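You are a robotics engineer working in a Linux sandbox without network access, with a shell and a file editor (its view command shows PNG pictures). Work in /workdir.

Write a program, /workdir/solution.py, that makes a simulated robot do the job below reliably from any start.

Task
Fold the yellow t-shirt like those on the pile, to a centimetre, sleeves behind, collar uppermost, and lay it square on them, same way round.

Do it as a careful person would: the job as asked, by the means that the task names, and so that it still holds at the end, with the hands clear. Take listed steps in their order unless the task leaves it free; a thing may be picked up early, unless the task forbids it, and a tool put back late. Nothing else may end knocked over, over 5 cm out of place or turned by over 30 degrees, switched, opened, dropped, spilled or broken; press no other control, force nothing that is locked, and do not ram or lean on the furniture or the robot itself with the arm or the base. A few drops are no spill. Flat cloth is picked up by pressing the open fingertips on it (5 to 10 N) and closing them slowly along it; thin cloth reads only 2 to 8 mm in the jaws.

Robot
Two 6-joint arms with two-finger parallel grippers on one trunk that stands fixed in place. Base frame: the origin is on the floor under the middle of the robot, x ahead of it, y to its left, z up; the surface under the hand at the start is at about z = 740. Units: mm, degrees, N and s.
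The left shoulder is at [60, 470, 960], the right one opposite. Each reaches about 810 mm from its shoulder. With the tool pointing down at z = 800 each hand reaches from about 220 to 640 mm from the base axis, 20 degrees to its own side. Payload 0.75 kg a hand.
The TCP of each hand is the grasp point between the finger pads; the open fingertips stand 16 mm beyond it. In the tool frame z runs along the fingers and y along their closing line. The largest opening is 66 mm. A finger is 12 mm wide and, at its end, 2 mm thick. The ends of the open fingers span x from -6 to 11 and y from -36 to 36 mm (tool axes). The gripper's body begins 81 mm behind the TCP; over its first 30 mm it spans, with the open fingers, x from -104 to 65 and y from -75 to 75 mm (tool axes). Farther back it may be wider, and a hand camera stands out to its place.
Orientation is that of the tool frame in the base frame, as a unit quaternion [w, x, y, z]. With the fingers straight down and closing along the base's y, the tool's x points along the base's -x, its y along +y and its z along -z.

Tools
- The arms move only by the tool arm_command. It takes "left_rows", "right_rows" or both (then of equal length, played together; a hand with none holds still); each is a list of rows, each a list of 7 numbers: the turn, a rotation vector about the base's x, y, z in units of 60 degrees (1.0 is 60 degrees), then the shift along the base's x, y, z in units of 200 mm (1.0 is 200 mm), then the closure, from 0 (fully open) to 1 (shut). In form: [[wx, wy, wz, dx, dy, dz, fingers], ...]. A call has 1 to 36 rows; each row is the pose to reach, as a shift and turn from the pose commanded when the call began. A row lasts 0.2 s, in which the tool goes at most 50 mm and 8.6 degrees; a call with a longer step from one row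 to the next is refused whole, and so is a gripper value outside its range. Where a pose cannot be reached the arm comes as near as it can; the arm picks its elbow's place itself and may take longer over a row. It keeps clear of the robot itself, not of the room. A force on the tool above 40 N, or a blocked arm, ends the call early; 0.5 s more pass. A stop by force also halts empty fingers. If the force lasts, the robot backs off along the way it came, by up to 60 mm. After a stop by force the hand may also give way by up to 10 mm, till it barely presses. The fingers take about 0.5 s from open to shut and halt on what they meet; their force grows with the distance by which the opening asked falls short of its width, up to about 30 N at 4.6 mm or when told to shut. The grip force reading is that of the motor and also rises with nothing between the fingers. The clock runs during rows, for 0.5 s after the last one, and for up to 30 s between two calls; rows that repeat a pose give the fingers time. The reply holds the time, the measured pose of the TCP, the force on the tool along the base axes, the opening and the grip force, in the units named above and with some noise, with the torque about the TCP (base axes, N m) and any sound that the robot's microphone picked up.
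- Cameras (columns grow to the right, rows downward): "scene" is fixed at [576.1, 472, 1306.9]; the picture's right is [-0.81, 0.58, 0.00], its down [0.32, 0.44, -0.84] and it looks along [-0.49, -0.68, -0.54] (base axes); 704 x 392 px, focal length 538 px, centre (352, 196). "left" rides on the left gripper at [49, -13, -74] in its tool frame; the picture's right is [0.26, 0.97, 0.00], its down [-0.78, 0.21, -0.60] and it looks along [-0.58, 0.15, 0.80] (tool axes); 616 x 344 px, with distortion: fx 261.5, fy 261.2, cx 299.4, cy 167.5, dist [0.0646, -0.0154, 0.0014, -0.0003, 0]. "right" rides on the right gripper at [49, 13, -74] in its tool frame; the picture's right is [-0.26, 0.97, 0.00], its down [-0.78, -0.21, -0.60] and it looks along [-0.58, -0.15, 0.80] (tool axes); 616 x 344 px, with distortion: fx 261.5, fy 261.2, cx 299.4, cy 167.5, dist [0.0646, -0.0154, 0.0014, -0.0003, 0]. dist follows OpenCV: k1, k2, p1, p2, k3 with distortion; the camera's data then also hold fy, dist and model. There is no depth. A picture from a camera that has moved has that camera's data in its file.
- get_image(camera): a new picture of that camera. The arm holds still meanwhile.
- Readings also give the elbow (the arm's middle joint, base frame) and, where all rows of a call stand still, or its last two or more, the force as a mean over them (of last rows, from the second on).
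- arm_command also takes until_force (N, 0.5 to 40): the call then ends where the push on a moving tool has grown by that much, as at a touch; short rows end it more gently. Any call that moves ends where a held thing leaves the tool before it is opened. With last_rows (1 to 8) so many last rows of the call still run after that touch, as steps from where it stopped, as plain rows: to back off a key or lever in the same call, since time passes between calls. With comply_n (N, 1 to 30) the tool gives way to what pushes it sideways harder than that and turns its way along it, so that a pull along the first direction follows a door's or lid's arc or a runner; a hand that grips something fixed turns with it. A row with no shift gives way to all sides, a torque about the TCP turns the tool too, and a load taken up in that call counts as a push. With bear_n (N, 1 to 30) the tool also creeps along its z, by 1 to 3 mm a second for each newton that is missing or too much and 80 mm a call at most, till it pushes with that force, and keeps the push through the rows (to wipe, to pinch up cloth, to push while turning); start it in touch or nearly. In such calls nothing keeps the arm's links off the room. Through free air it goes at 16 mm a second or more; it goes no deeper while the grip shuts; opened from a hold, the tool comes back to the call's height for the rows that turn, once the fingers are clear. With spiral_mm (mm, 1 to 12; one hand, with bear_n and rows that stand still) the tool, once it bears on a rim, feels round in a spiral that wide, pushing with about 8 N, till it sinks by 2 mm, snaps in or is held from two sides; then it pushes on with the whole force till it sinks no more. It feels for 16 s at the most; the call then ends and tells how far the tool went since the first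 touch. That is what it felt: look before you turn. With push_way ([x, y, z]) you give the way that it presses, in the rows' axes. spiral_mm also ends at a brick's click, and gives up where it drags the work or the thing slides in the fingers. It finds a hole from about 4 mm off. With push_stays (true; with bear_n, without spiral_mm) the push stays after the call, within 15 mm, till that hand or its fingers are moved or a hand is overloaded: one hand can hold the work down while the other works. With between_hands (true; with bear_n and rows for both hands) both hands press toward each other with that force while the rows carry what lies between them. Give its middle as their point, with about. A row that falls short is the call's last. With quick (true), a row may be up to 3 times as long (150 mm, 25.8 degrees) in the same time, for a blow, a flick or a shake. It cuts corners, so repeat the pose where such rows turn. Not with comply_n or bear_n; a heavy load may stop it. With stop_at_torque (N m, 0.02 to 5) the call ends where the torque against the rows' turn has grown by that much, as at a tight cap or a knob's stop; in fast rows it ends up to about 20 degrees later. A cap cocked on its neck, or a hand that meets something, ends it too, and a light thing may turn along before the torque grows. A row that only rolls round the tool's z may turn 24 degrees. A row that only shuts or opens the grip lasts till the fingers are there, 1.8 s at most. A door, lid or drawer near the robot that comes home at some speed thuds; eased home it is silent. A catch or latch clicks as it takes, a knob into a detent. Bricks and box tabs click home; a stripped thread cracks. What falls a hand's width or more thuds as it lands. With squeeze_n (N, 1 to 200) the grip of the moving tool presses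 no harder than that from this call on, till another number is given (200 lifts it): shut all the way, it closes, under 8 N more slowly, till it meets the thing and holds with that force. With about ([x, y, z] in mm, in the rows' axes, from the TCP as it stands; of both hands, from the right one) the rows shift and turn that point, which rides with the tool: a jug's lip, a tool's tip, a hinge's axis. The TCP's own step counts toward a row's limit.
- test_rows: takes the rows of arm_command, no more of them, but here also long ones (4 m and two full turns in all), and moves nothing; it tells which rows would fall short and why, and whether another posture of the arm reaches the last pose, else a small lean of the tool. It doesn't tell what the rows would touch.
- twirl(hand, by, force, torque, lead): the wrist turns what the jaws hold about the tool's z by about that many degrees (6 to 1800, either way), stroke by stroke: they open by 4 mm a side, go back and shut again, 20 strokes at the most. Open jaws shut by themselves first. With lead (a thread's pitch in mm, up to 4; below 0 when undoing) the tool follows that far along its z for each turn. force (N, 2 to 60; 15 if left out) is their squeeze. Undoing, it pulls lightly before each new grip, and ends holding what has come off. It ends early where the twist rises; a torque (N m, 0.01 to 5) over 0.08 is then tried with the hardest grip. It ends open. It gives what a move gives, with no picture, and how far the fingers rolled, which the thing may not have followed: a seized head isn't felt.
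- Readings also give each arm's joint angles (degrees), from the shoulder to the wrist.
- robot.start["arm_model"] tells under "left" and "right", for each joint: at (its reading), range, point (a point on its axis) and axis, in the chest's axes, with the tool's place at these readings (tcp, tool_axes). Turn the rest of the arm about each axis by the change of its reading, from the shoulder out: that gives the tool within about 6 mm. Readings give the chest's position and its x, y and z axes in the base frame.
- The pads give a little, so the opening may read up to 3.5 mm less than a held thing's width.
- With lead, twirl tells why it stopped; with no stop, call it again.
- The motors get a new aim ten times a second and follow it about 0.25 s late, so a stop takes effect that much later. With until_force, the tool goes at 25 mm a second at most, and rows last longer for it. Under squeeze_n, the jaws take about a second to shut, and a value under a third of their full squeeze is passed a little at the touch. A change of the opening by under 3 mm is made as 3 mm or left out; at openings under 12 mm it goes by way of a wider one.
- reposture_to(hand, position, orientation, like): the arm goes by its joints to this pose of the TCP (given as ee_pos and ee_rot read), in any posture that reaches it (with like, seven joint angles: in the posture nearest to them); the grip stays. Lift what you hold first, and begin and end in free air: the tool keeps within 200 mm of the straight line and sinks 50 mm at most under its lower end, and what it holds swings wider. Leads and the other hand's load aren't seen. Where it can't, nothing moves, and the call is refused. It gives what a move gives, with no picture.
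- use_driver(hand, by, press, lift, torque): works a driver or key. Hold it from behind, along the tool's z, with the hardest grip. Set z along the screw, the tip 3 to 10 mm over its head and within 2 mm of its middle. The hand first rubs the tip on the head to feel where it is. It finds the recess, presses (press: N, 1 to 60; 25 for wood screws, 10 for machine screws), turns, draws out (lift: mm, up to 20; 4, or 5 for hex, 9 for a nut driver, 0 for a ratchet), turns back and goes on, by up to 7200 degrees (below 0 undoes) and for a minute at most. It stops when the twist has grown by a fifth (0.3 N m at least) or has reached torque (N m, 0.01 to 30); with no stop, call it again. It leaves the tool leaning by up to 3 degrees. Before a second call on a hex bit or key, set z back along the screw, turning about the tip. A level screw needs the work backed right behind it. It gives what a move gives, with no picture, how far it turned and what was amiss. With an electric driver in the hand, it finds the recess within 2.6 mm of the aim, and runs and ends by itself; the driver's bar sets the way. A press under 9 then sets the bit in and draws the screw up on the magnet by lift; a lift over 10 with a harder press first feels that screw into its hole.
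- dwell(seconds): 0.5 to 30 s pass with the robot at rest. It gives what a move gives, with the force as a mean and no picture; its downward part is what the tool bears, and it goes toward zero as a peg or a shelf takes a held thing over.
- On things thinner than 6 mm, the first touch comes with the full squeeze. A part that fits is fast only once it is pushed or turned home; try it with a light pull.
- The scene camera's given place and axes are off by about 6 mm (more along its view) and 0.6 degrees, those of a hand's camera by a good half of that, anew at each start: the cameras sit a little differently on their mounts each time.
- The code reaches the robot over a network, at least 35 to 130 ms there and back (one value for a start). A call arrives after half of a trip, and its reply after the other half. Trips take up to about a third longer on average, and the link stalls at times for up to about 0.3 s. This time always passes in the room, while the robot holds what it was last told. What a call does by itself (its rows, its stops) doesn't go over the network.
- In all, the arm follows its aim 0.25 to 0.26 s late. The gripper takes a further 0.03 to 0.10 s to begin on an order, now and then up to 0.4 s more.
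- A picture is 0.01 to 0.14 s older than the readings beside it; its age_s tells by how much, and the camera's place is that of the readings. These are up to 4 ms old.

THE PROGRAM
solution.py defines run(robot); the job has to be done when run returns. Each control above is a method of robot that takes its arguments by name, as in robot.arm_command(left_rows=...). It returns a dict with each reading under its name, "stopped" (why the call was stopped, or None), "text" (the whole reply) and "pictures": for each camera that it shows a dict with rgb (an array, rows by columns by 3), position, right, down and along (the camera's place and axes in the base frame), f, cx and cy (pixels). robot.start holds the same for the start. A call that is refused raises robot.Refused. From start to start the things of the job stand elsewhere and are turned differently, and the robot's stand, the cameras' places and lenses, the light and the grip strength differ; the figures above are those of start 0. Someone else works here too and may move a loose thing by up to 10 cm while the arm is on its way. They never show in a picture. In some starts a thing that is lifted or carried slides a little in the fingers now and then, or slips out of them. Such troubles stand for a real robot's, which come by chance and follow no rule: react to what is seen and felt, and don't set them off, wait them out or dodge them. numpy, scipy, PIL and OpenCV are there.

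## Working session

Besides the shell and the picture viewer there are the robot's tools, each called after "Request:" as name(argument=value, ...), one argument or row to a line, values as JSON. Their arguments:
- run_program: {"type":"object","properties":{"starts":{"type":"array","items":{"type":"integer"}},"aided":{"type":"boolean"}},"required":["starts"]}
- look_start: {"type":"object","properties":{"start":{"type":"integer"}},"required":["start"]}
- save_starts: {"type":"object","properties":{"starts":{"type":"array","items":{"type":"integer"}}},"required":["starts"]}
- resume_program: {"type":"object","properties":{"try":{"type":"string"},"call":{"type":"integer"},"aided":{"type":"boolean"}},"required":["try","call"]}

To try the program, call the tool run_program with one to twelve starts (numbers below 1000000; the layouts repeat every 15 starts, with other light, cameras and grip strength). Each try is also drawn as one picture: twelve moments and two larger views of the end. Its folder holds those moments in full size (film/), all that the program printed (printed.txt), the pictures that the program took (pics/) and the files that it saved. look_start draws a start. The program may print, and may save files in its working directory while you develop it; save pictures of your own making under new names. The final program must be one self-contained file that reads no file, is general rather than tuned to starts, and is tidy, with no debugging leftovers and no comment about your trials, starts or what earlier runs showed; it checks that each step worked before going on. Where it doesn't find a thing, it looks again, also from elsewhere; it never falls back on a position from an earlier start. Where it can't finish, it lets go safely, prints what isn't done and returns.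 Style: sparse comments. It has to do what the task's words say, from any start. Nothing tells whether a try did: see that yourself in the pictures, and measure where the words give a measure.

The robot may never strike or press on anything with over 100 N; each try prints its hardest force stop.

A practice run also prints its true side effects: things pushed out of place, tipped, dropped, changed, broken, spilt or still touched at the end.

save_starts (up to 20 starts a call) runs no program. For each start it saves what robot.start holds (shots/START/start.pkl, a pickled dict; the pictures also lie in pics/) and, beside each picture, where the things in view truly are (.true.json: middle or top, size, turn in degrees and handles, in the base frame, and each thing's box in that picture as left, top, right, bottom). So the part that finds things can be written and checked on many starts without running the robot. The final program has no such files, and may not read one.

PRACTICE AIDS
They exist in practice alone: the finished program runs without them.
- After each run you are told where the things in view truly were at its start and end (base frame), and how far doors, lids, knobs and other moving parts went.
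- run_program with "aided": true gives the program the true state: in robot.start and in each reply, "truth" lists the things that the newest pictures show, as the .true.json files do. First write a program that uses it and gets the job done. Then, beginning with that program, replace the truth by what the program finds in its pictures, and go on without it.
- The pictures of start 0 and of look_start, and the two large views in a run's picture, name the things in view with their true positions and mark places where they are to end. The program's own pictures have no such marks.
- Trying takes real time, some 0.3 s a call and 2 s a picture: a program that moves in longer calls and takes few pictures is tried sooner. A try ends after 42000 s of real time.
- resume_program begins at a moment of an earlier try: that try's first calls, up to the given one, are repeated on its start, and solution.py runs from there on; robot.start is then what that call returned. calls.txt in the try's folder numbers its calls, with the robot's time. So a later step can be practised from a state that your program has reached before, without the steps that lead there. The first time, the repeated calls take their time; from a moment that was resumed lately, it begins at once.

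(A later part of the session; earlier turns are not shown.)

```bash
cd /workdir; ls; ls dev tmp runs; wc -l dev/*.py; cat dev/core.py
```

```text
dev
mk.sh
pics
runs
shots
solution.py
start0
tmp
dev:
ba.py
core.py
cover.py
dbg.py
e1.py
e2.py
e3.py
e4.py
e5.py
e6.py
fit.py
kin.py
lib0.py
mock.py
mont.py
off.py
prim.py
see.py
shape.py
vis.py

runs:
002_start1
003_start0
004_start5
005_start0
005_start11
005_start5
005_start8
006_start0
006_start1
006_start10
006_start11
006_start14
006_start3
006_start4
006_start5
007_start0
008_start5
009_start15
009_start18
009_start19
009_start20
009_start22
009_start23
009_start24
009_start25
009_start26
009_start27
009_start28
009_start29

tmp:
a.png
b.png
ba0.pkl
cal.pkl
cal6.pkl
dry.py
lay.png
log.pkl
m0.png
m1.png
notes.txt
piles.pkl
pin.py
show.py
t1.py
t2.py
t3.py
t4.py
t5.py
t6.py
  101 dev/ba.py
  214 dev/core.py
   27 dev/cover.py
   60 dev/dbg.py
   15 dev/e1.py
   24 dev/e2.py
   73 dev/e3.py
   50 dev/e4.py
   46 dev/e5.py
  155 dev/e6.py
   28 dev/fit.py
   13 dev/kin.py
  131 dev/lib0.py
   31 dev/mock.py
   14 dev/mont.py
   51 dev/off.py
   76 dev/prim.py
  146 dev/see.py
   90 dev/shape.py
   18 dev/vis.py
 1363 total
import functools
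import itertools
import re

import cv2
import numpy as np
from scipy import ndimage, optimize
from scipy.spatial.transform import Rotation

HANDS = ("left", "right")
SIDE = {"left": 1, "right": -1}
TABLE = 740.0
UP = np.array([0.0, 0.0, 1.0])
TIP = 16.0
JAW = 66.0


class Trouble(Exception):
    pass


def unit(v):
    v = np.asarray(v, float)
    return v / (np.linalg.norm(v, axis=-1, keepdims=True) + 1e-9)


def heading(deg):
    return np.array([np.cos(np.radians(deg)), np.sin(np.radians(deg))])


def bearing(v):
    return np.degrees(np.arctan2(v[1], v[0]))


def wrap(deg):
    return (deg + 180) % 360 - 180


def at(xy, height):
    return np.array([xy[0], xy[1], TABLE + height])


def turn(rotvec_deg):
    return Rotation.from_rotvec(rotvec_deg, degrees=True).as_matrix()


def turn_between(a, b):
    return Rotation.from_matrix(b @ a.T).as_rotvec(degrees=True)


def tool(yaw, lean=0.0):
    """Fingers down, closing across the heading yaw, with their tips swung ahead by lean."""
    return turn([0, 0, yaw]) @ turn([0, -lean, 0]) @ np.diag([-1.0, 1.0, -1.0])


class Arm:
    """Reach and calibration of one arm. Poses are those of the point between the fingertips."""

    def __init__(self, hand, start):
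        model = start["arm_model"][hand]
        points = np.array(model["point"]) + start["chest position"]
        self.shoulder = points[1]
        self.upper = np.linalg.norm(points[3] - points[1])
        self.fore = np.linalg.norm(points[5] - points[3])
        self.length = np.linalg.norm(np.array(model["tcp"]) - model["point"][5]) + TIP
        self.offsets = np.zeros(6)

    def chain(self, tip, R):
        """Joint axes, points on them, and the room left to the arm's limits (about mm)."""
        wrist = tip - self.length * R[:, 2]
        d = wrist - self.shoulder
        span, out = np.linalg.norm(d), unit(d * [1, 1, 0])
        a, b = self.upper, self.fore
        bend = np.arccos(np.clip((a * a + span * span - b * b) / (2 * a * span), -1, 1))
        drop = np.arctan2(d @ out, d[2]) - bend
        elbow = self.shoulder + a * (np.sin(drop) * out + np.cos(drop) * UP)
        across, forearm = np.cross(UP, out), unit(wrist - elbow)
        hinge = unit(np.cross(forearm, R[:, 2]))
        pitch = np.degrees(np.arccos(np.clip(forearm @ R[:, 2], -1, 1)))
        roll = np.degrees(np.arccos(np.clip(hinge @ R[:, 1], -1, 1)))
        room = min(a + b - 6 - span, 3 * (80 - np.degrees(drop)), 3 * (123 - pitch), 3 * (pitch - 12),
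                   3 * (165 - roll), d @ out - 90)
        axes = np.array([UP, across, across, forearm, hinge, R[:, 2]])
        return axes, np.array([self.shoulder, self.shoulder, elbow, wrist, wrist, wrist]), room

    def room(self, tip, R):
        return self.chain(tip, R)[2]

    def error(self, tip, R):
        """Turn (degrees) and shift from the read pose to the true one."""
        axes, points, _ = self.chain(tip, R)
        return self.offsets @ axes, np.radians(self.offsets) @ np.cross(axes, tip - points)

    def reachable(self, tip, R, need=8.0):
        """R, leaned from or to the shoulder as far as it takes to reach tip."""
        axis = np.cross(unit((tip - self.shoulder) * [1, 1, 0]), UP)
        tried = []
        for deg in sorted(range(-30, 62, 2), key=abs):
            Q = turn(axis * deg) @ R
            tried.append((self.room(tip, Q), Q))
            if tried[-1][0] >= need:
                break
        return max(tried, key=lambda t: t[0])[1]


class Rig:
    """Moves both hands along paths given as true fingertip poses."""

    def __init__(self, robot):
        self.robot = robot
        self.reply = robot.start
        self.arms = {h: Arm(h, robot.start) for h in HANDS}
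        self.told = {h: self.read(h) for h in HANDS}
        self.goal = {h: self.pose(h) for h in HANDS}
        self.trim = {h: np.zeros(3) for h in HANDS}
        self.closure = {h: float(np.clip(1 - self.opening(h) / JAW, 0, 1)) for h in HANDS}
        self.errors = np.zeros(len(View.SPREAD))

    def adopt(self, errors):
        self.errors = errors
        for h in HANDS:
            self.arms[h].offsets = errors[View.ERRORS[h]][:6]
            self.goal[h] = self.pose(h)

    def read(self, hand):
        R = Rotation.from_quat(np.roll(self.reply[hand + "_ee_rot"], -1)).as_matrix()
        return np.array(self.reply[hand + "_ee_pos"]) + TIP * R[:, 2], R

    def pose(self, hand):
        tip, R = self.read(hand)
        spin, shift = self.arms[hand].error(tip, R)
        return tip + shift, turn(spin) @ R

    def tip(self, hand):
        return self.pose(hand)[0]

    def opening(self, hand):
        return self.reply[hand + "_opening"]

    def force(self, hand):
        return np.array(self.reply[hand + "_contact_force"])

    def aim(self, hand, tip, R):
        R = self.arms[hand].reachable(tip, R)
        spin, shift = self.arms[hand].error(tip, R)
        return tip - shift + self.trim[hand], turn(-spin) @ R

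    def follow(self, paths, speed=45.0):
        """paths: hand -> waypoints (tip, R, closure), passed together; None keeps a value. False if stopped."""
        aims, closure = [], dict(self.closure)
        for i in range(max(map(len, paths.values()))):
            legs = {}
            for h, path in paths.items():
                begin = (*self.goal[h], closure[h])
                given = (*path[min(i, len(path) - 1)], None, None)
                end = [old if new is None else new for old, new in zip(begin, given)]
                legs[h] = begin, end, turn_between(begin[1], end[1])
                self.goal[h], closure[h] = (np.array(end[0], float), end[1]), end[2]
            steps = max(max(np.linalg.norm(e[0] - b[0]) / speed, np.linalg.norm(w) / 8) for b, e, w in legs.values())
            for u in np.linspace(0, 1, max(1, int(np.ceil(steps - 1e-6))) + 1)[1:]:
                aims.append({h: (*self.aim(h, b[0] + u * (e[0] - b[0]), turn(u * w) @ b[1]), b[2] + u * (e[2] - b[2]))
                             for h, (b, e, w) in legs.items()})
        while aims:
            rows, reached = self._rows(aims)
            done = self._send(rows)
            if self.reply["stopped"]:
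                for h in paths:
                    self.goal[h], self.trim[h] = self.pose(h), np.zeros(3)
                return False
            aims = aims[max(1, reached[done - 1]):]
        return True

    def _rows(self, aims):
        """The next call's rows, in steps short enough, and how many aims each row has reached."""
        rows, reached = [{h: (*self.told[h], self.closure[h]) for h in aims[0]}], []
        for count, aim in enumerate(aims):
            last = rows[-1]
            spins = {h: turn_between(last[h][1], aim[h][1]) for h in aim}
            parts = int(np.ceil(max(max((np.linalg.norm(aim[h][0] - last[h][0]) + 2.5) / 49.5,
                                        np.linalg.norm(spins[h]) / 8.5) for h in aim)))
            for u in np.linspace(0, 1, parts + 1)[1:]:
                rows.append({h: (tip + u * (aim[h][0] - tip), turn(u * spins[h]) @ R, c + u * (aim[h][2] - c))
                             for h, (tip, R, c) in last.items()})
                reached.append(count + (u == 1))
        return rows[1:37], reached

    def _send(self, rows):
        """Plays the rows and tells how many of them were done."""
        call = {}
        for h in rows[0]:
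            tip0, R0 = self.told[h]
            call[h + "_rows"] = [[*map(float, turn_between(R0, R) / 60),
                                  *map(float, (tip - tip0 - TIP * (R - R0)[:, 2]) / 200),
                                  float(np.clip(closure, 0, 1))] for tip, R, closure in (row[h] for row in rows)]
        self.reply = self.robot.arm_command(**call)
        cut = re.search(r"(?:stopped in|out of reach).*?row (\d+)", self.reply["text"])
        done = int(np.clip(int(cut.group(1)), 1, len(rows))) if cut else len(rows)
        for h, (tip, R, closure) in rows[done - 1].items():
            self.told[h] = self.read(h) if cut or self.reply["stopped"] else (tip, R)
            self.closure[h] = closure
        return done

    def move(self, goals, speed=45.0):
        return self.follow({h: [g] for h, g in goals.items()}, speed)

    def take_up_error(self, hands, gain=0.8):
        """Lets the next aims make up for how far the hands rest beside their goals."""
        for h in hands:
            self.trim[h] = np.clip(self.trim[h] + gain * (self.goal[h][0] - self.tip(h)) * [1, 1, 0], -20, 20)

    def view(self, camera):
        picture = self.robot.get_image(camera=camera)["pictures"][camera]
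        mount = (self.arms[camera], self.read(camera)) if camera in HANDS else ()
        return View(camera, picture, *mount).correct(self.errors)
```

```bash
cd /workdir; cat dev/see.py dev/shape.py
```

```text
class Grid:
    """A map of a level plane, seen from above: rows run along x, columns along y."""

    def __init__(self, low, high, step):
        self.low, self.step = np.array(low, float), step
        self.xy = np.stack(np.meshgrid(*(np.arange(a, b, step) for a, b in zip(low, high)), indexing="ij"), -1)
        self.shape = self.xy.shape[:2]

    def points(self, height):
        return np.dstack([self.xy, np.full(self.shape, TABLE + height)])

    def place(self, cells):
        return self.low + self.step * np.asarray(cells, float)

    def cells(self, xy):
        return (np.asarray(xy, float) - self.low) / self.step

    def sample(self, image, xy, outside=0.0):
        cells = np.moveaxis(self.cells(xy), -1, 0)
        values = ndimage.map_coordinates(image, cells.reshape(2, -1), output=float, order=1, cval=outside)
        return values.reshape(cells.shape[1:])

    def draw(self, polygon):
        image = np.zeros(self.shape, np.uint8)
        cv2.fillPoly(image, [np.round(16 * self.cells(polygon)[:, ::-1]).astype(np.int32)], 1, shift=4)
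        return image > 0


class View:
    """One picture. Its camera's pose is the given one, corrected by basis @ errors."""

    ERRORS = {"left": slice(0, 12), "right": slice(12, 24), "scene": slice(24, 30)}
    SPREAD = np.array(([2.5] * 6 + [0.3] * 3 + [2.0] * 3) * 2 + [0.5] * 3 + [5.0] * 3)

    def __init__(self, camera, picture, arm=None, hand_pose=None):
        self.camera, self.rgb = camera, picture["rgb"]
        self.focal = np.array([picture["f"], picture.get("fy", picture["f"])])
        self.centre = np.array([picture["cx"], picture["cy"]])
        self.dist = np.array(picture.get("dist", np.zeros(5)), float)
        self.given = np.stack([picture[k] for k in ("right", "down", "along")], 1), np.array(picture["position"])
        block = np.eye(6)
        if arm:
            axes, points, _ = arm.chain(*hand_pose)
            joints = np.vstack([axes.T, np.radians(np.cross(axes, self.given[1] - points)).T])
            block = np.hstack([joints, np.kron(np.eye(2), hand_pose[1])])
        self.basis = np.zeros((6, len(self.SPREAD)))
        self.basis[:, self.ERRORS[camera]] = block
        self.R, self.eye = self.given

    def colours(self):
        return Colours(self)

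    def correct(self, errors):
        change = self.basis @ errors
        self.R, self.eye = turn(change[:3]) @ self.given[0], self.given[1] + change[3:]
        return self

    def project(self, points):
        local = ((points - self.eye) @ self.R).astype(np.float32)
        x, y = np.moveaxis(local[..., :2] / np.maximum(local[..., 2:], 1e-3), -1, 0)
        r2 = np.minimum(x * x + y * y, 3)
        k1, k2, p1, p2, k3 = self.dist
        scale = 1 + r2 * (k1 + r2 * (k2 + r2 * k3))
        u = x * scale + 2 * p1 * x * y + p2 * (r2 + 2 * x * x)
        v = y * scale + 2 * p2 * x * y + p1 * (r2 + 2 * y * y)
        return np.where(r2[..., None] < 3, np.stack([u, v], -1) * self.focal + self.centre, -99).astype(np.float32)

    def warp(self, image, points):
        return cv2.remap(image, self.project(points), None, cv2.INTER_LINEAR)

    def steepness(self, points):
        return unit(self.eye - points)[..., 2]

    def grain(self, grid):
        """The bare table's grain laid out on grid, and where it is seen."""
        rgb = cv2.GaussianBlur(self.rgb.astype(np.float32), (0, 0), 0.7) + 3
        warmth, light = np.log(rgb[..., 0] / rgb[..., 2]), rgb.mean(-1)
        bright = light > 0.55 * np.percentile(light, 85)
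        usual = np.median(warmth[bright & (np.abs(warmth) < 0.5)])
        bare = cv2.erode(np.float32(bright & (warmth > usual - 0.15) & (warmth < usual + 0.45)), np.ones((7, 7)))
        points = grid.points(0)
        signal, bare = np.moveaxis(self.warp(np.dstack([warmth - 0.5 * np.log(light), bare]), points), -1, 0)
        seen = np.float32((bare > 0.99) & (self.steepness(points) > 0.43))
        fine, coarse = (blur(signal * seen, s) / (blur(seen, s) + 1e-6) for s in (0.8, 4))
        return np.clip(fine - coarse, -0.08, 0.08) * seen, seen


def blur(image, sigma):
    return cv2.GaussianBlur(np.asarray(image, np.float32), (0, 0), sigma)


def match_grain(first, second, reach, least, half=20):
    """Cells of the first map and the cells of the second that show the same patch of table."""
    (a, seen_a), (b, seen_b) = first, second
    cover = np.minimum(*(cv2.blur(seen, (2 * half, 2 * half)) for seen in (seen_a, seen_b)))
    b = np.pad(b, reach)
    found = []
    for i, j in half * (1 + np.argwhere(cover[half:-half:half, half:-half:half] > 0.75)):
        score = cv2.matchTemplate(b[i - half:i + half + 2 * reach, j - half:j + half + 2 * reach],
                                  a[i - half:i + half, j - half:j + half], cv2.TM_CCORR_NORMED)
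        p, q = np.unravel_index(score.argmax(), score.shape)
        if score[p, q] > least and 0 < min(p, q) and max(p, q) < 2 * reach:
            nudge = [(s[0] - s[2]) / (2 * (s[0] + s[2]) - 4 * s[1] - 1e-9)
                     for s in (score[p - 1:p + 2, q], score[p, q - 1:q + 2])]
            found.append([[i, j], [i + p - reach + nudge[0], j + q - reach + nudge[1]]])
    return np.reshape(found, (-1, 2, 2)) - 0.5


def calibrate(views, errors):
    """Joint and camera errors that make all views agree on the table's grain, and how many patches agree."""
    grid = Grid((180, -640), (820, 640), 2.0)
    basis = np.array([v.basis for v in views])
    for reach, least in ((24, 0.5), (14, 0.55), (6, 0.6), (3, 0.65)):
        maps = [v.correct(errors).grain(grid) for v in views]
        index, rays = [], []
        for pair in itertools.combinations(range(len(views)), 2):
            for cells in match_grain(maps[pair[0]], maps[pair[1]], reach, least):
                index.append(pair)
                rays.append([(at(grid.place(c), 0) - views[k].eye) @ views[k].R for k, c in zip(pair, cells)])
        if len(index) < 20:
            return errors, 0
        index, rays = np.array(index), np.array(rays)
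        for step in range(20):
            for v in views:
                v.correct(errors)
            eyes = np.array([v.eye for v in views])[index]
            sight = np.einsum("nkij,nkj->nki", np.array([v.R for v in views])[index], rays)
            sight *= (TABLE - eyes[..., 2:]) / sight[..., 2:]
            # The grain runs along y, so a match tells less in that direction.
            weights = np.array([1.0, 0.5])
            gap = np.diff((eyes + sight)[..., :2], axis=1)[:, 0] * weights
            moves = np.concatenate([np.radians(np.cross(np.eye(3), sight[:, :, None])),
                                    np.broadcast_to(np.eye(3), (*index.shape, 3, 3))], 2)
            moves = (moves - moves[..., 2:] * (sight / sight[..., 2:])[:, :, None])[..., :2] * weights
            slope = np.diff(np.einsum("nkmi,nkmp->nkip", moves, basis[index]), axis=1)[:, 0]
            trust = 0.3 / (1 + (gap ** 2).sum(1) / max(1.0, reach * 0.8 ** step) ** 2)
            normal = np.einsum("n,nip,niq->pq", trust, slope, slope, optimize=True) + np.diag(View.SPREAD ** -2)
            pull = np.einsum("n,nip,ni->p", trust, slope, gap) + errors / View.SPREAD ** 2
            errors = errors - np.linalg.solve(normal, pull)
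    for v in views:
        v.correct(errors)
    agreed = index[np.linalg.norm(gap, axis=1) < 2]
    return errors, min(sum(views[k].camera == hand for k in agreed.ravel()) for hand in HANDS)


class Colours:
    """What the pixels of a view show, judged against the bare table's colour."""

    def __init__(self, view):
        rgb = blur(view.rgb, 0.6) + 4
        light = rgb.mean(-1)
        bare = (light > 0.7 * np.percentile(light, 90)) & (np.ptp(np.log(rgb), axis=-1) < 0.45)
        self.rgb = rgb / np.percentile(rgb[bare], 60, axis=0)
        r, g, b = np.moveaxis(self.rgb, -1, 0)
        self.yellow = np.log(np.maximum(r, g) / b)
        soft = blur(self.rgb, 1.0)
        robot = (soft.max(-1) < 0.45) & (np.ptp(soft, axis=-1) < 0.09)
        robot = cv2.morphologyEx(np.uint8(robot), cv2.MORPH_OPEN, np.ones((5, 5)))
        self.clear = cv2.erode(np.float32(1 - robot), np.ones((9, 9)), borderValue=0)


def carve(views, grid, height, signal):
    """The least that any view shows of signal over each cell; nan where none sees the cell."""
    points = grid.points(height)
    least = np.full(grid.shape, np.nan, np.float32)
    for view in views:
        value, clear = np.moveaxis(view.warp(np.dstack([signal(view.colours), view.colours.clear]), points), -1, 0)
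        least = np.fmin(least, np.where((clear > 0.99) & (view.steepness(points) > 0.5), value, np.nan))
    return least


class Frame:
    """Axes on the table: the first along angle, the second to its left."""

    def __init__(self, origin, angle):
        self.origin, self.angle = np.array(origin, float), angle
        self.axes = np.array([heading(angle), heading(angle + 90)])

    def __call__(self, local):
        return self.origin + np.asarray(local, float) @ self.axes

    def local(self, xy):
        return (np.asarray(xy, float) - self.origin) @ self.axes.T


class Shape:
    """The largest patch of a map."""

    def __init__(self, grid, inside, unseen):
        nearest = ndimage.distance_transform_edt(unseen, return_distances=False, return_indices=True)
        labels, count = ndimage.label(ndimage.binary_opening(inside[tuple(nearest)], iterations=2))
        sizes = np.bincount(labels[~unseen], minlength=count + 1)[1:]
        if not count or sizes.max() * grid.step ** 2 < 3000:
            raise Trouble("a thing is not in sight")
        self.grid, self.mask = grid, ndimage.binary_fill_holes(labels == 1 + sizes.argmax())
        self.area, self.middle = self.mask.sum() * grid.step ** 2, grid.xy[self.mask].mean(0)
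        self.field = grid.step * np.where(self.mask, ndimage.distance_transform_edt(self.mask) - 0.5,
                                          0.5 - ndimage.distance_transform_edt(~self.mask))
        rim = max(cv2.findContours(np.uint8(self.mask), cv2.RETR_EXTERNAL, cv2.CHAIN_APPROX_NONE)[0], key=len)
        self.rim = grid.place(rim[:, 0, ::-1])
        self.unseen = np.mean(unseen[rim[:, 0, 1], rim[:, 0, 0]])

    def depth(self, xy):
        """How far inside the outline the points lie."""
        return self.grid.sample(self.field, xy, -99)

    def extent(self, frame, starts, way):
        """How far the outline lies along the frame's direction way from each start."""
        steps = np.arange(0, 450, 0.5)
        inside = self.depth(frame(np.array(starts, float)[:, None] + steps[:, None] * way)) > 0
        return steps[np.argmin(inside, 1)]

    def fit(self, points, frame, give=3.0):
        """The frame near the given one that puts points on the outline, and their distances from it."""
        def gaps(p):
            return self.depth(Frame(p[:2], p[2])(points))
        best = optimize.least_squares(gaps, [*frame.origin, frame.angle], loss="soft_l1", f_scale=give,
                                      diff_step=None, x_scale=[1, 1, 0.3]).x
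        return Frame(best[:2], best[2]), gaps(best)


def trace(corners, step=8.0):
    """Points along a polyline and along its mirror image."""
    corners = np.array(corners, float)
    half = np.vstack([np.linspace(a, b, max(2, int(np.linalg.norm(b - a) / step)))
                      for a, b in zip(corners, corners[1:])])
    return np.vstack([half, half * [1, -1]])


def find_shirt(views, height=4.0):
    grid = Grid((130, -560), (830, 620), 2.0)
    yellow = carve(views, grid, height, lambda c: c.yellow)
    return Shape(grid, yellow > 0.6, np.isnan(yellow))
```

```bash
cd /workdir; cat dev/prim.py dev/dbg.py dev/e6.py
```

```text
def upright(arm, tip, across, lean=0.0, room=12.0):
    """A reachable tool pose whose fingertips are level and close along the heading across."""
    out = bearing(tip - arm.shoulder)
    yaw = out + wrap(2 * (across + 90 - out)) / 2
    for deg in np.arange(lean, 48, 2.0):
        if arm.room(tip, tool(yaw, deg)) >= room:
            return tool(yaw, deg)
    return arm.reachable(tip, tool(yaw, 30 * np.cos(np.radians(yaw - out))), room)


class Grip:
    """A pinch at the cloth's edge. The inner finger stands at spot while the outer one sweeps inward to it."""

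    def __init__(self, arm, spot, inward, gap=36.0, lean=0.0):
        self.arm, self.spot, self.angle, self.gap = arm, np.array(spot, float), inward, gap
        self.R = upright(arm, at(spot, 0), inward, lean)

    def tip(self, opening, height):
        return at(self.spot - heading(self.angle) * opening / 2, height)


def pinch(rig, grips, depth=6.0, rows=3, hover=100.0):
    rig.move({h: (g.tip(g.gap, hover), g.R, 1 - g.gap / JAW) for h, g in grips.items()})
    rig.follow({h: [(g.tip(g.gap, 45),)] for h, g in grips.items()}, 30)
    rig.take_up_error(grips)
    rig.follow({h: [(g.tip(g.gap, z),) for z in (18, 4, -depth, -depth)] for h, g in grips.items()})
    paths = {}
    for h, g in grips.items():
        low = max(-depth, rig.tip(h)[2] - TABLE - 11)
        paths[h] = [(g.tip(opening, low), turn([0, 0, 0.6 * (-1) ** i]) @ g.R, 1 - opening / JAW)
                    for i, opening in enumerate(np.linspace(g.gap, 0, rows + 1)[1:])]
        paths[h] += [(g.tip(0, z), g.R) for z in (low + 2, low + 4, low + 11, 28)]
    done = rig.follow(paths)
    for h in grips:
        rig.trim[h] = np.zeros(3)
    return done


def arc(start, end, rise, land, R0, R1):
    """Waypoints of half an ellipse over the table."""
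    spin = turn_between(R0, R1)
    count = int(np.clip(np.linalg.norm(end - start) / 30, 4, 10))
    return [(at(start + (end - start) * (1 - np.cos(a)) / 2, 28 + (land - 28) * a / np.pi + rise * np.sin(a)),
             turn(a / np.pi * spin) @ R0) for a in np.linspace(0, np.pi, count + 2)[1:-1]]


def let_go(end, height, way, R, brush=1.0):
    """Waypoints that open the jaws and stroke the pinched cloth down along way."""
    steps = ((0, 0, 1), (6, 0, 0.8), (13, 0, 0.6), (13 + 10 * brush, 1, 0.6), (13 + 24 * brush, 6, 0.6),
             (13 + 28 * brush, 45, 0.6), (13 + 28 * brush, 90, 0.6))
    return [(at(end + ahead * way, height + up), R, closure) for ahead, up, closure in steps]


def peer(hand, target, yaw, tilt=10.0, distance=350.0):
    """The open hand's pose that shows target between its fingers, from tilt off the vertical."""
    R = tool(yaw, tilt - 29) @ turn([0, 0, 15 * SIDE[hand]])
    sight = unit(R @ [-49, 13 * SIDE[hand], 90])
    return target - distance * sight, R, 0


def look(rig, poses):
    rig.move(poses)
    return [rig.view(h) for h in poses]


def survey(rig, F, middle=190, both=True):
    """Views of the work from both sides, then from above its near end."""
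    views = look(rig, {h: peer(h, at(F((middle, SIDE[h] * 40)), 0), F.angle - 90 * SIDE[h], 24, 370) for h in HANDS})
    if both:
        near = "left" if F((50, 0))[1] > -20 else "right"
        far = HANDS[near == "left"]
        views += look(rig, {near: peer(near, at(F((100, 0)), 0), F.angle, 8, 340),
                            far: peer(far, at(F((130, SIDE[far] * 170)), 0), F.angle - 60 * SIDE[far], 28, 380)})
    return views

import time, pickle, os, zlib

def note(*a):
    with open("notes.txt", "a") as f: print(*a, file=f)

class Spy:
    """Development wrapper: logs every call."""
    def __init__(s, robot):
        s.r = robot; s.start = robot.start; s.Refused = robot.Refused
        s.log = [dict(robot.start, tag="start")]; s.n = 0; s.rig = None; s.t0 = time.time()
    def __getattr__(s, name):
        def call(**kw):
            t = time.time(); rep = getattr(s.r, name)(**kw); s.n += 1
            d = dict(rep, tag=name, args=kw, n=s.n); s.log.append(d)
            if name == "arm_command":
                g = s.rig
                hs = [h for h in HANDS if h + "_rows" in kw]
                line = ""
                for h in hs:
                    R = Rotation.from_quat(np.roll(rep[h + "_ee_rot"], -1)).as_matrix()
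                    tip = np.array(rep[h + "_ee_pos"]) + TIP * R[:, 2]
                    line += " | %s %s e%s F%s o%.1f" % (h[0], np.round(tip).astype(int), np.round(tip - g.told[h][0]).astype(int) if g else "", np.round(rep[h + "_contact_force"]).astype(int), rep[h + "_opening"])
                note("[%d] t=%.1f r=%.0f rows=%d%s" % (s.n, rep["t"], time.time() - t, len(kw[hs[0] + "_rows"]), line))
                if rep["stopped"]: print("  [%d] STOPPED" % s.n, rep["stopped"][:110]); note("   STOPPED " + rep["stopped"])
                for l in rep["text"].split("\n"):
                    if l and not (l.startswith(("left_", "right_", "chest", "t:")) or "joints allow" in l or "stops so far" in l or l == rep["stopped"]): note("   !! " + l)
            return rep
        return call
    def truth(s, name="yellow"):
        for d in s.log[::-1]:
            for t in d.get("truth") or []:
                if name in t["name"]: return t
    def show(s):
        t = s.truth()
        if t: note("   truth " + str({k: (np.array(v).astype(int).tolist() if k != "lies_open" else v) for k, v in t.items() if k in ("own_corners", "neck", "top_z", "lies_open")}))
    def save(s):
        pickle.dump(s.log, open("log.pkl", "wb")); pickle.dump(s.rig.errors, open("cal.pkl", "wb"))
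        print("real time %.0f" % (time.time() - s.t0))

CENTRES = {0:(336,7),1:(391,152),2:(317,79),3:(419,7),4:(433,-40),5:(381,-4),6:(433,173),7:(352,-69),8:(403,-7),9:(350,28),10:(425,-96),11:(390,34),12:(314,-13),13:(367,-86),14:(343,-44)}
def which():
    import re
    return int(re.search(r"start(\d+)", os.getcwd()).group(1))

def heap_frame(t):
    A = np.array([[245, 19], [291, -60], [357, -94], [338, 115], [425, -61]], float)
    B = np.array(t["own_corners"] + [t["neck"]])[:, :2]
    a, b = (A - A.mean(0)) @ [1, 1j], (B - B.mean(0)) @ [1, 1j]
    ang = np.degrees(np.angle((b * a.conj()).sum()))
    R = turn([0, 0, ang])[:2, :2]
    return (lambda p: R @ (np.array(p, float) - A.mean(0)) + B.mean(0)), ang

def run(robot):
    spy = Spy(robot)
    rig = Rig(spy); spy.rig = rig
    try:
        go(rig, spy, which())
    finally:
        spy.save()

FLAT = np.vstack([trace([(12, 0), (10, 25), (0, 47), (40, 115)]), trace([(180, 143), (260, 144)]), trace([(384, 80), (384, 0)])])
WORK = {0:(225,0,0),1:(218,110,0),2:(245,180,-16),3:(225,30,-2),4:(225,0,0),5:(225,10,0),6:(250,28,0),7:(225,10,0),8:(235,110,-12),9:(260,205,-26),10:(230,0,0),11:(225,5,0),12:(235,105,-12),13:(225,0,0),14:(225,0,0)}
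Y1 = {0:0,1:160,2:180,3:40,4:0,5:20,6:80,7:60,8:110,9:190,10:0,11:60,12:110,13:30,14:0}

def start_up(rig, spy, heap, pile):
    views = look(rig, {"left": (at((270, 330), 340), tool(0, -20), 0), "right": (at((280, -330), 340), tool(0, -20), 0)}) + [rig.view("scene")]
    views += look(rig, {"left": (at((480, 330), 280), tool(-100, -15), 0), "right": peer("right", at(pile, 60), 90, 25, 300)})
    views += look(rig, {"left": peer("left", at(heap, 20), -10, 5, 250), "right": peer("right", at(pile, 60), 0, 0, 260)})
    views += look(rig, {"left": peer("left", at(heap, 20), -90, 35, 280), "right": peer("right", at(heap, 20), 90, 35, 280)})
    errors, n = calibrate(views, rig.errors); note("cal", n, np.round(errors, 1))
    rig.adopt(errors)

def untuck_plan(rig, shirt, F, h, kind):
    s = SIDE[h]; P = lambda u, w: F((u, s * w)); arm = rig.arms[h]
    if kind == 1:
        u = 200 - shirt.extent(F, [(200, s * 112)], [-1, 0])[0] + 20
        g = Grip(arm, P(u, 108), F.angle - s * 25); path = [(u + 5, 100, 65), (u + 8, 80, 85), (u + 8, 55, 55), (u + 5, 50, 22), (u, 80, 18), (u, 108, 14)]; way = heading(F.angle + 180 - s * 25)
    elif kind == 3:
        u = 120 - shirt.extent(F, [(120, s * 150)], [-1, 0])[0] + 20
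        g = Grip(arm, P(u, 143), F.angle - s * 30); path = [(u, 135, 65), (u, 115, 85), (u, 90, 55), (u, 85, 22), (u, 115, 18), (u, 143, 14)]; way = heading(F.angle + 180 - s * 30)
    elif kind == 2:
        w = shirt.extent(F, [(100, 0)], [0, s])[0] - 15
        g = Grip(arm, P(100, w), F.angle - s * 90); path = [(100, w - 8, 60), (100, w - 25, 70), (100, w - 50, 50), (100, w - 55, 28), (100, w - 30, 22), (100, w - 5, 18)]; way = s * F.axes[1]
    elif kind == 4:
        w = shirt.extent(F, [(195, 0)], [0, s])[0] - 20
        g = Grip(arm, P(192, w), F.angle - s * 90); path = [(190, w - 10, 60), (190, w - 40, 75), (190, w - 70, 50), (190, w - 75, 25), (191, w - 35, 20), (192, w, 14)]; way = s * F.axes[1]
    R = g.R
    return g, [(at(P(u, w), z), R) for u, w, z in path] + let_go(P(*path[-1][:2]), path[-1][2], way, R, 0.5)

def side_fold(rig, F, spots, tilt, land=18):
    """spots: hand -> (u, w, inward offset, material w)"""
    grips = {h: Grip(rig.arms[h], F((u, SIDE[h] * w)), F.angle - SIDE[h] * (90 + a)) for h, (u, w, a, wm) in spots.items()}
    pinch(rig, grips)
    for i, (h, (u, w, a, wm)) in enumerate(spots.items()):
        s = SIDE[h]; w1 = 2 * 90 - wm + 6
        end = F((u - np.tan(np.radians(tilt)) * (wm - w1), s * w1)); g = grips[h]
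        R = upright(g.arm, at(end, 20), g.angle)
        rig.follow({h: arc(g.spot, end, max(0.3 * (wm - w1), 18), land + 4 * i, g.R, R)})
        rig.take_up_error([h])
        rig.follow({h: let_go(end, land + 4 * i, -s * F.axes[1], R) + [(at(end + s * 150 * F.axes[1], 200),)]})
        rig.trim[h] = np.zeros(3)

def go(rig, spy, k):
    V = {15: dict(U=(1, 3), H=0, d=5, tg=25, tu=115, tp=25), 18: dict(U=(2, 4), H=0, d=8, tg=35, tu=130, tp=25), 19: dict(U=(3, 1), H=0, d=8, tg=25, tu=130, tp=0),
         20: dict(U=(4, 2), H=0, d=5, tg=35, tu=115, tp=0), 22: dict(U=None, H=1, d=0, tg=30, tu=120, tp=25), 25: dict(U=(1, 2), H=1, d=0, tg=30, tu=120, tp=35),
         26: dict(U=(2, 3), H=1, d=0, tg=40, tu=120, tp=15), 28: dict(U=(3, 4), H=1, d=0, tg=30, tu=105, tp=25), 29: dict(U=215, H=0, d=0, tg=30, tu=120, tp=25),
         23: dict(U=270, H=0, d=0, tg=30, tu=120, tp=25), 27: dict(U=None, H=0, d=8, tg=30, tu=120, tp=25), 24: dict(U=(3, 1), H=0, d=6, tg=30, tu=120, tp=15)}[k]
    note(V); lay = k % 15
    t = spy.truth(); Hf, ang = heap_frame(t)
    ref = pickle.load(open("/workdir/tmp/piles.pkl", "rb"))[lay]
    pile = Frame(ref[:2], ref[2])
    start_up(rig, spy, np.array(t["centre"][:2]), pile.origin)
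    Hf, ang = heap_frame(spy.truth())
    # S1
    yc = Y1[lay]
    grips = {"left": Grip(rig.arms["left"], Hf((316, 97)), ang + 20, 40, 10), "right": Grip(rig.arms["right"], Hf((372, -84)), ang, 62, 12)}
    for g in grips.values(): g.tip = (lambda g: lambda o, z: at(g.spot, z))(g)
    rig.move({h: (g.tip(0, 160), g.R) for h, g in grips.items()})
    pinch(rig, grips, rows=4)
    m = (grips["left"].spot + grips["right"].spot) / 2
    Q = {"left": tool(-90, 25), "right": tool(90, 25)}
    ok = rig.follow({h: [(at(m + [0, SIDE[h] * 120], 150), Q[h]), (at((520, yc + SIDE[h] * 180), 330),), (at((590, yc + SIDE[h] * 198), 310),), (None,), (at((560, yc + SIDE[h] * 198), 265),),
                         (at((330, yc + SIDE[h] * 198), 60),), (at((275, yc + SIDE[h] * 198), 20),), (None, None, 0.6), (at((272, yc + SIDE[h] * 215), 24), None, 0.4), (at((275, yc + SIDE[h] * 225), 110),)] for h in HANDS})
    F = Frame((180, yc), 0)
    views = survey(rig, F, 230); spy.show()
    if not ok: print("S1 lost"); return
    shirt = find_shirt(views)
    # S2
    E = Frame((400, shirt.middle[1]), 0)
    hem = shirt.extent(E, [(0, w) for w in (-110, -55, 0, 55, 110)], [1, 0])
    E, gaps = shirt.fit(np.vstack([trace([(-130, 144), (-15, 144)]), trace([(0, 130), (0, 0)])]), Frame(E((np.median(hem), 0)), 0))
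    note("flopped", E.origin, E.angle, np.abs(gaps).mean())
    if np.abs(gaps).mean() > 8: print("not open"); return
    grips = {}
    for h in HANDS:
        s = SIDE[h]; c = np.array([-50, s * 94.]); d = unit([1, s])
        c = c + d * (shirt.extent(E, [c], d)[0] - 24)
        grips[h] = Grip(rig.arms[h], E(c), E.angle + 180 + s * 45, 40)
    rig.move({h: (g.tip(0, 180), g.R) for h, g in grips.items()})
    pinch(rig, grips)
    w = np.linalg.norm(grips["left"].spot - grips["right"].spot) / 2 - 2
    W = Frame(WORK[lay][:2], WORK[lay][2]); m = (grips["left"].spot + grips["right"].spot) / 2
    Q = {h: tool(W.angle - SIDE[h] * 45, 10) for h in HANDS}
    ends = {h: W((368, SIDE[h] * w)) for h in HANDS}
    Rr = {h: upright(rig.arms[h], at(ends[h], 10), W.angle + SIDE[h] * 45) for h in HANDS}
    ok = rig.follow({h: [(at(m + [-80, SIDE[h] * w], 220), Q[h]), (at(W((70, SIDE[h] * w)), 425),), (at(W((-12, SIDE[h] * w)), 425),), (None,), (None,), (at(W((-5, SIDE[h] * w)), 375),),
                         (at(W((305, SIDE[h] * w)), 60), Rr[h]), (at(ends[h], 16),)] for h in HANDS}, 42)
    if not ok:
        rig.follow({h: [(None, None, 0.4)] for h in HANDS}); survey(rig, W); print("S2 lost"); return
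    if V["H"]:
        for h in HANDS:
            s = SIDE[h]; end = W((368, s * (186 - w))); R = upright(rig.arms[h], at(end, 15), W.angle + s * 45)
            rig.follow({h: arc(ends[h], end, 18, 16, Rr[h], R) + let_go(end, 16, -s * W.axes[1], R) + [(at(end + s * 150 * W.axes[1], 200),)]})
    else:
        rig.follow({h: let_go(ends[h], 14, heading(W.angle + SIDE[h] * 45), Rr[h], 0.2) for h in HANDS})
    shirt = find_shirt(survey(rig, W)); spy.show()
    F, gaps = shirt.fit(FLAT, W); note("flat", F.origin, F.angle, np.abs(gaps).mean())
    if np.abs(gaps).mean() > 8: print("not flat"); return
    # untuck
    if isinstance(V["U"], tuple):
        plans = {h: untuck_plan(rig, shirt, F, h, kind) for h, kind in zip(HANDS, V["U"])}
        rig.move({h: (p[0].tip(0, 180), p[0].R) for h, p in plans.items()})
        pinch(rig, {h: p[0] for h, p in plans.items()})
        rig.follow({h: p[1] for h, p in plans.items()})
        shirt = find_shirt(survey(rig, F)); spy.show()
        F, gaps = shirt.fit(FLAT, F); note("flat", F.origin, F.angle, np.abs(gaps).mean())
    elif V["U"]:
        ws = {h: shirt.extent(F, [(V["U"], 0)], [0, SIDE[h]])[0] - 20 for h in HANDS}
        side_fold(rig, F, {h: (V["U"], ws[h], 0, ws[h]) for h in HANDS}, 0, 16)
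        shirt = find_shirt(survey(rig, F)); spy.show()
    spots = {}
    for h in HANDS:
        us = np.arange(90, 146, 5.); e = shirt.extent(F, [(u, 0) for u in us], [0, SIDE[h]])
        if e.max() > 203: spots[h] = (118, e[6] - 22, 25, e[6] - 22)
        elif isinstance(V["U"], int): u = us[e.argmax()]; spots[h] = (u, e.max() - 22, 0, 178)
        else: spots[h] = (115, e[5] - 22, 0, e[5] - 22)
        note(h, e, spots[h])
    side_fold(rig, F, spots, V["d"])
    shirt = find_shirt(survey(rig, F), 8); spy.show()
    note("strip", [shirt.extent(F, [(u, 0) for u in (40, 100, 160, 220, 290, 360)], [0, s]) for s in (1, -1)])
    # half fold
    grips, ends = {}, {}
    for h in HANDS:
        s = SIDE[h]; w = shirt.extent(F, [(355, 0)], [0, s])[0]; l = 200 + shirt.extent(F, [(200, s * (w - 25))], [1, 0])[0]
        grips[h] = Grip(rig.arms[h], F((l - 20, s * (w - 20))), F.angle + 180 + s * 45, 44)
        ends[h] = F((2 * 199 - (l - 20) + 12, s * min(w - 20, 72)))
    rig.move({h: (g.tip(40, 160), g.R) for h, g in grips.items()})
    pinch(rig, grips)
    Rr = {h: tool(F.angle - SIDE[h] * 75, 12) for h in HANDS}
    rig.follow({h: arc(g.spot, ends[h], 105, 32, g.R, Rr[h]) for h, g in grips.items()})
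    rig.view("scene")
    rig.take_up_error(HANDS)
    rig.follow({h: let_go(ends[h], 26, -F.axes[0], Rr[h], 0.3) for h in HANDS})
    for h in HANDS: rig.trim[h] = np.zeros(3)
    shirt = find_shirt(survey(rig, F, 120), 14); spy.show()
    # transfer
    far = 100 + shirt.extent(F, [(100, w) for w in (-50, 0, 50)], [1, 0]); sides = [shirt.extent(F, [(u, 0) for u in (50, 100, 150)], [0, s]) for s in (1, -1)]
    note("packet", far, sides)
    g = Grip(rig.arms["right"], F((far[1] - V["tg"], (sides[0][2] - sides[1][2]) / 2)), F.angle + 180, V["tg"] + 20)
    rig.move({"left": (at((400, 420), 300), tool(-70, 0)), "right": (g.tip(40, 160), g.R)})
    pinch(rig, {"right": g}, 4, 4)
    rig.view("scene")
    Rp = tool(pile.angle + 90, 0); Re = turn(-V["tp"] * np.append(pile.axes[1], 0)) @ Rp
    ok = rig.follow({"right": [(at(g.spot - 30 * F.axes[0], 110),), (at(g.spot - 50 * F.axes[0], 200),), (at(g.spot - 30 * F.axes[0], 280),)]}, 35)
    rig.view("scene"); rig.view("left")
    end = pile((-100 + V["tg"] - 3, 0))
    ok = rig.follow({"right": [(at(pile((V["tu"], 0)), 280), Rp), (None,), (at(pile((V["tu"], 0)), 215),), (at(pile((60, 0)), 195),), (at(pile((-45, 0)), 110), Re), (at(end + 12 * pile.axes[0], 84),)]}, 35)
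    rig.view("scene")
    rig.goal["right"] = rig.goal["right"]; rig.take_up_error(["right"])
    rig.follow({"right": let_go(end, 74, -pile.axes[0], Re, 0.4)})
    rig.trim["right"] = np.zeros(3)
    look(rig, {"right": peer("right", at(pile((-30, 0)), 70), pile.angle, 0, 260), "left": peer("left", at(pile.origin, 60), -80, 55, 450)})
    look(rig, {"right": peer("right", at(pile.origin, 60), pile.angle + 90, 30, 260)})
    rig.view("scene"); spy.show()
```

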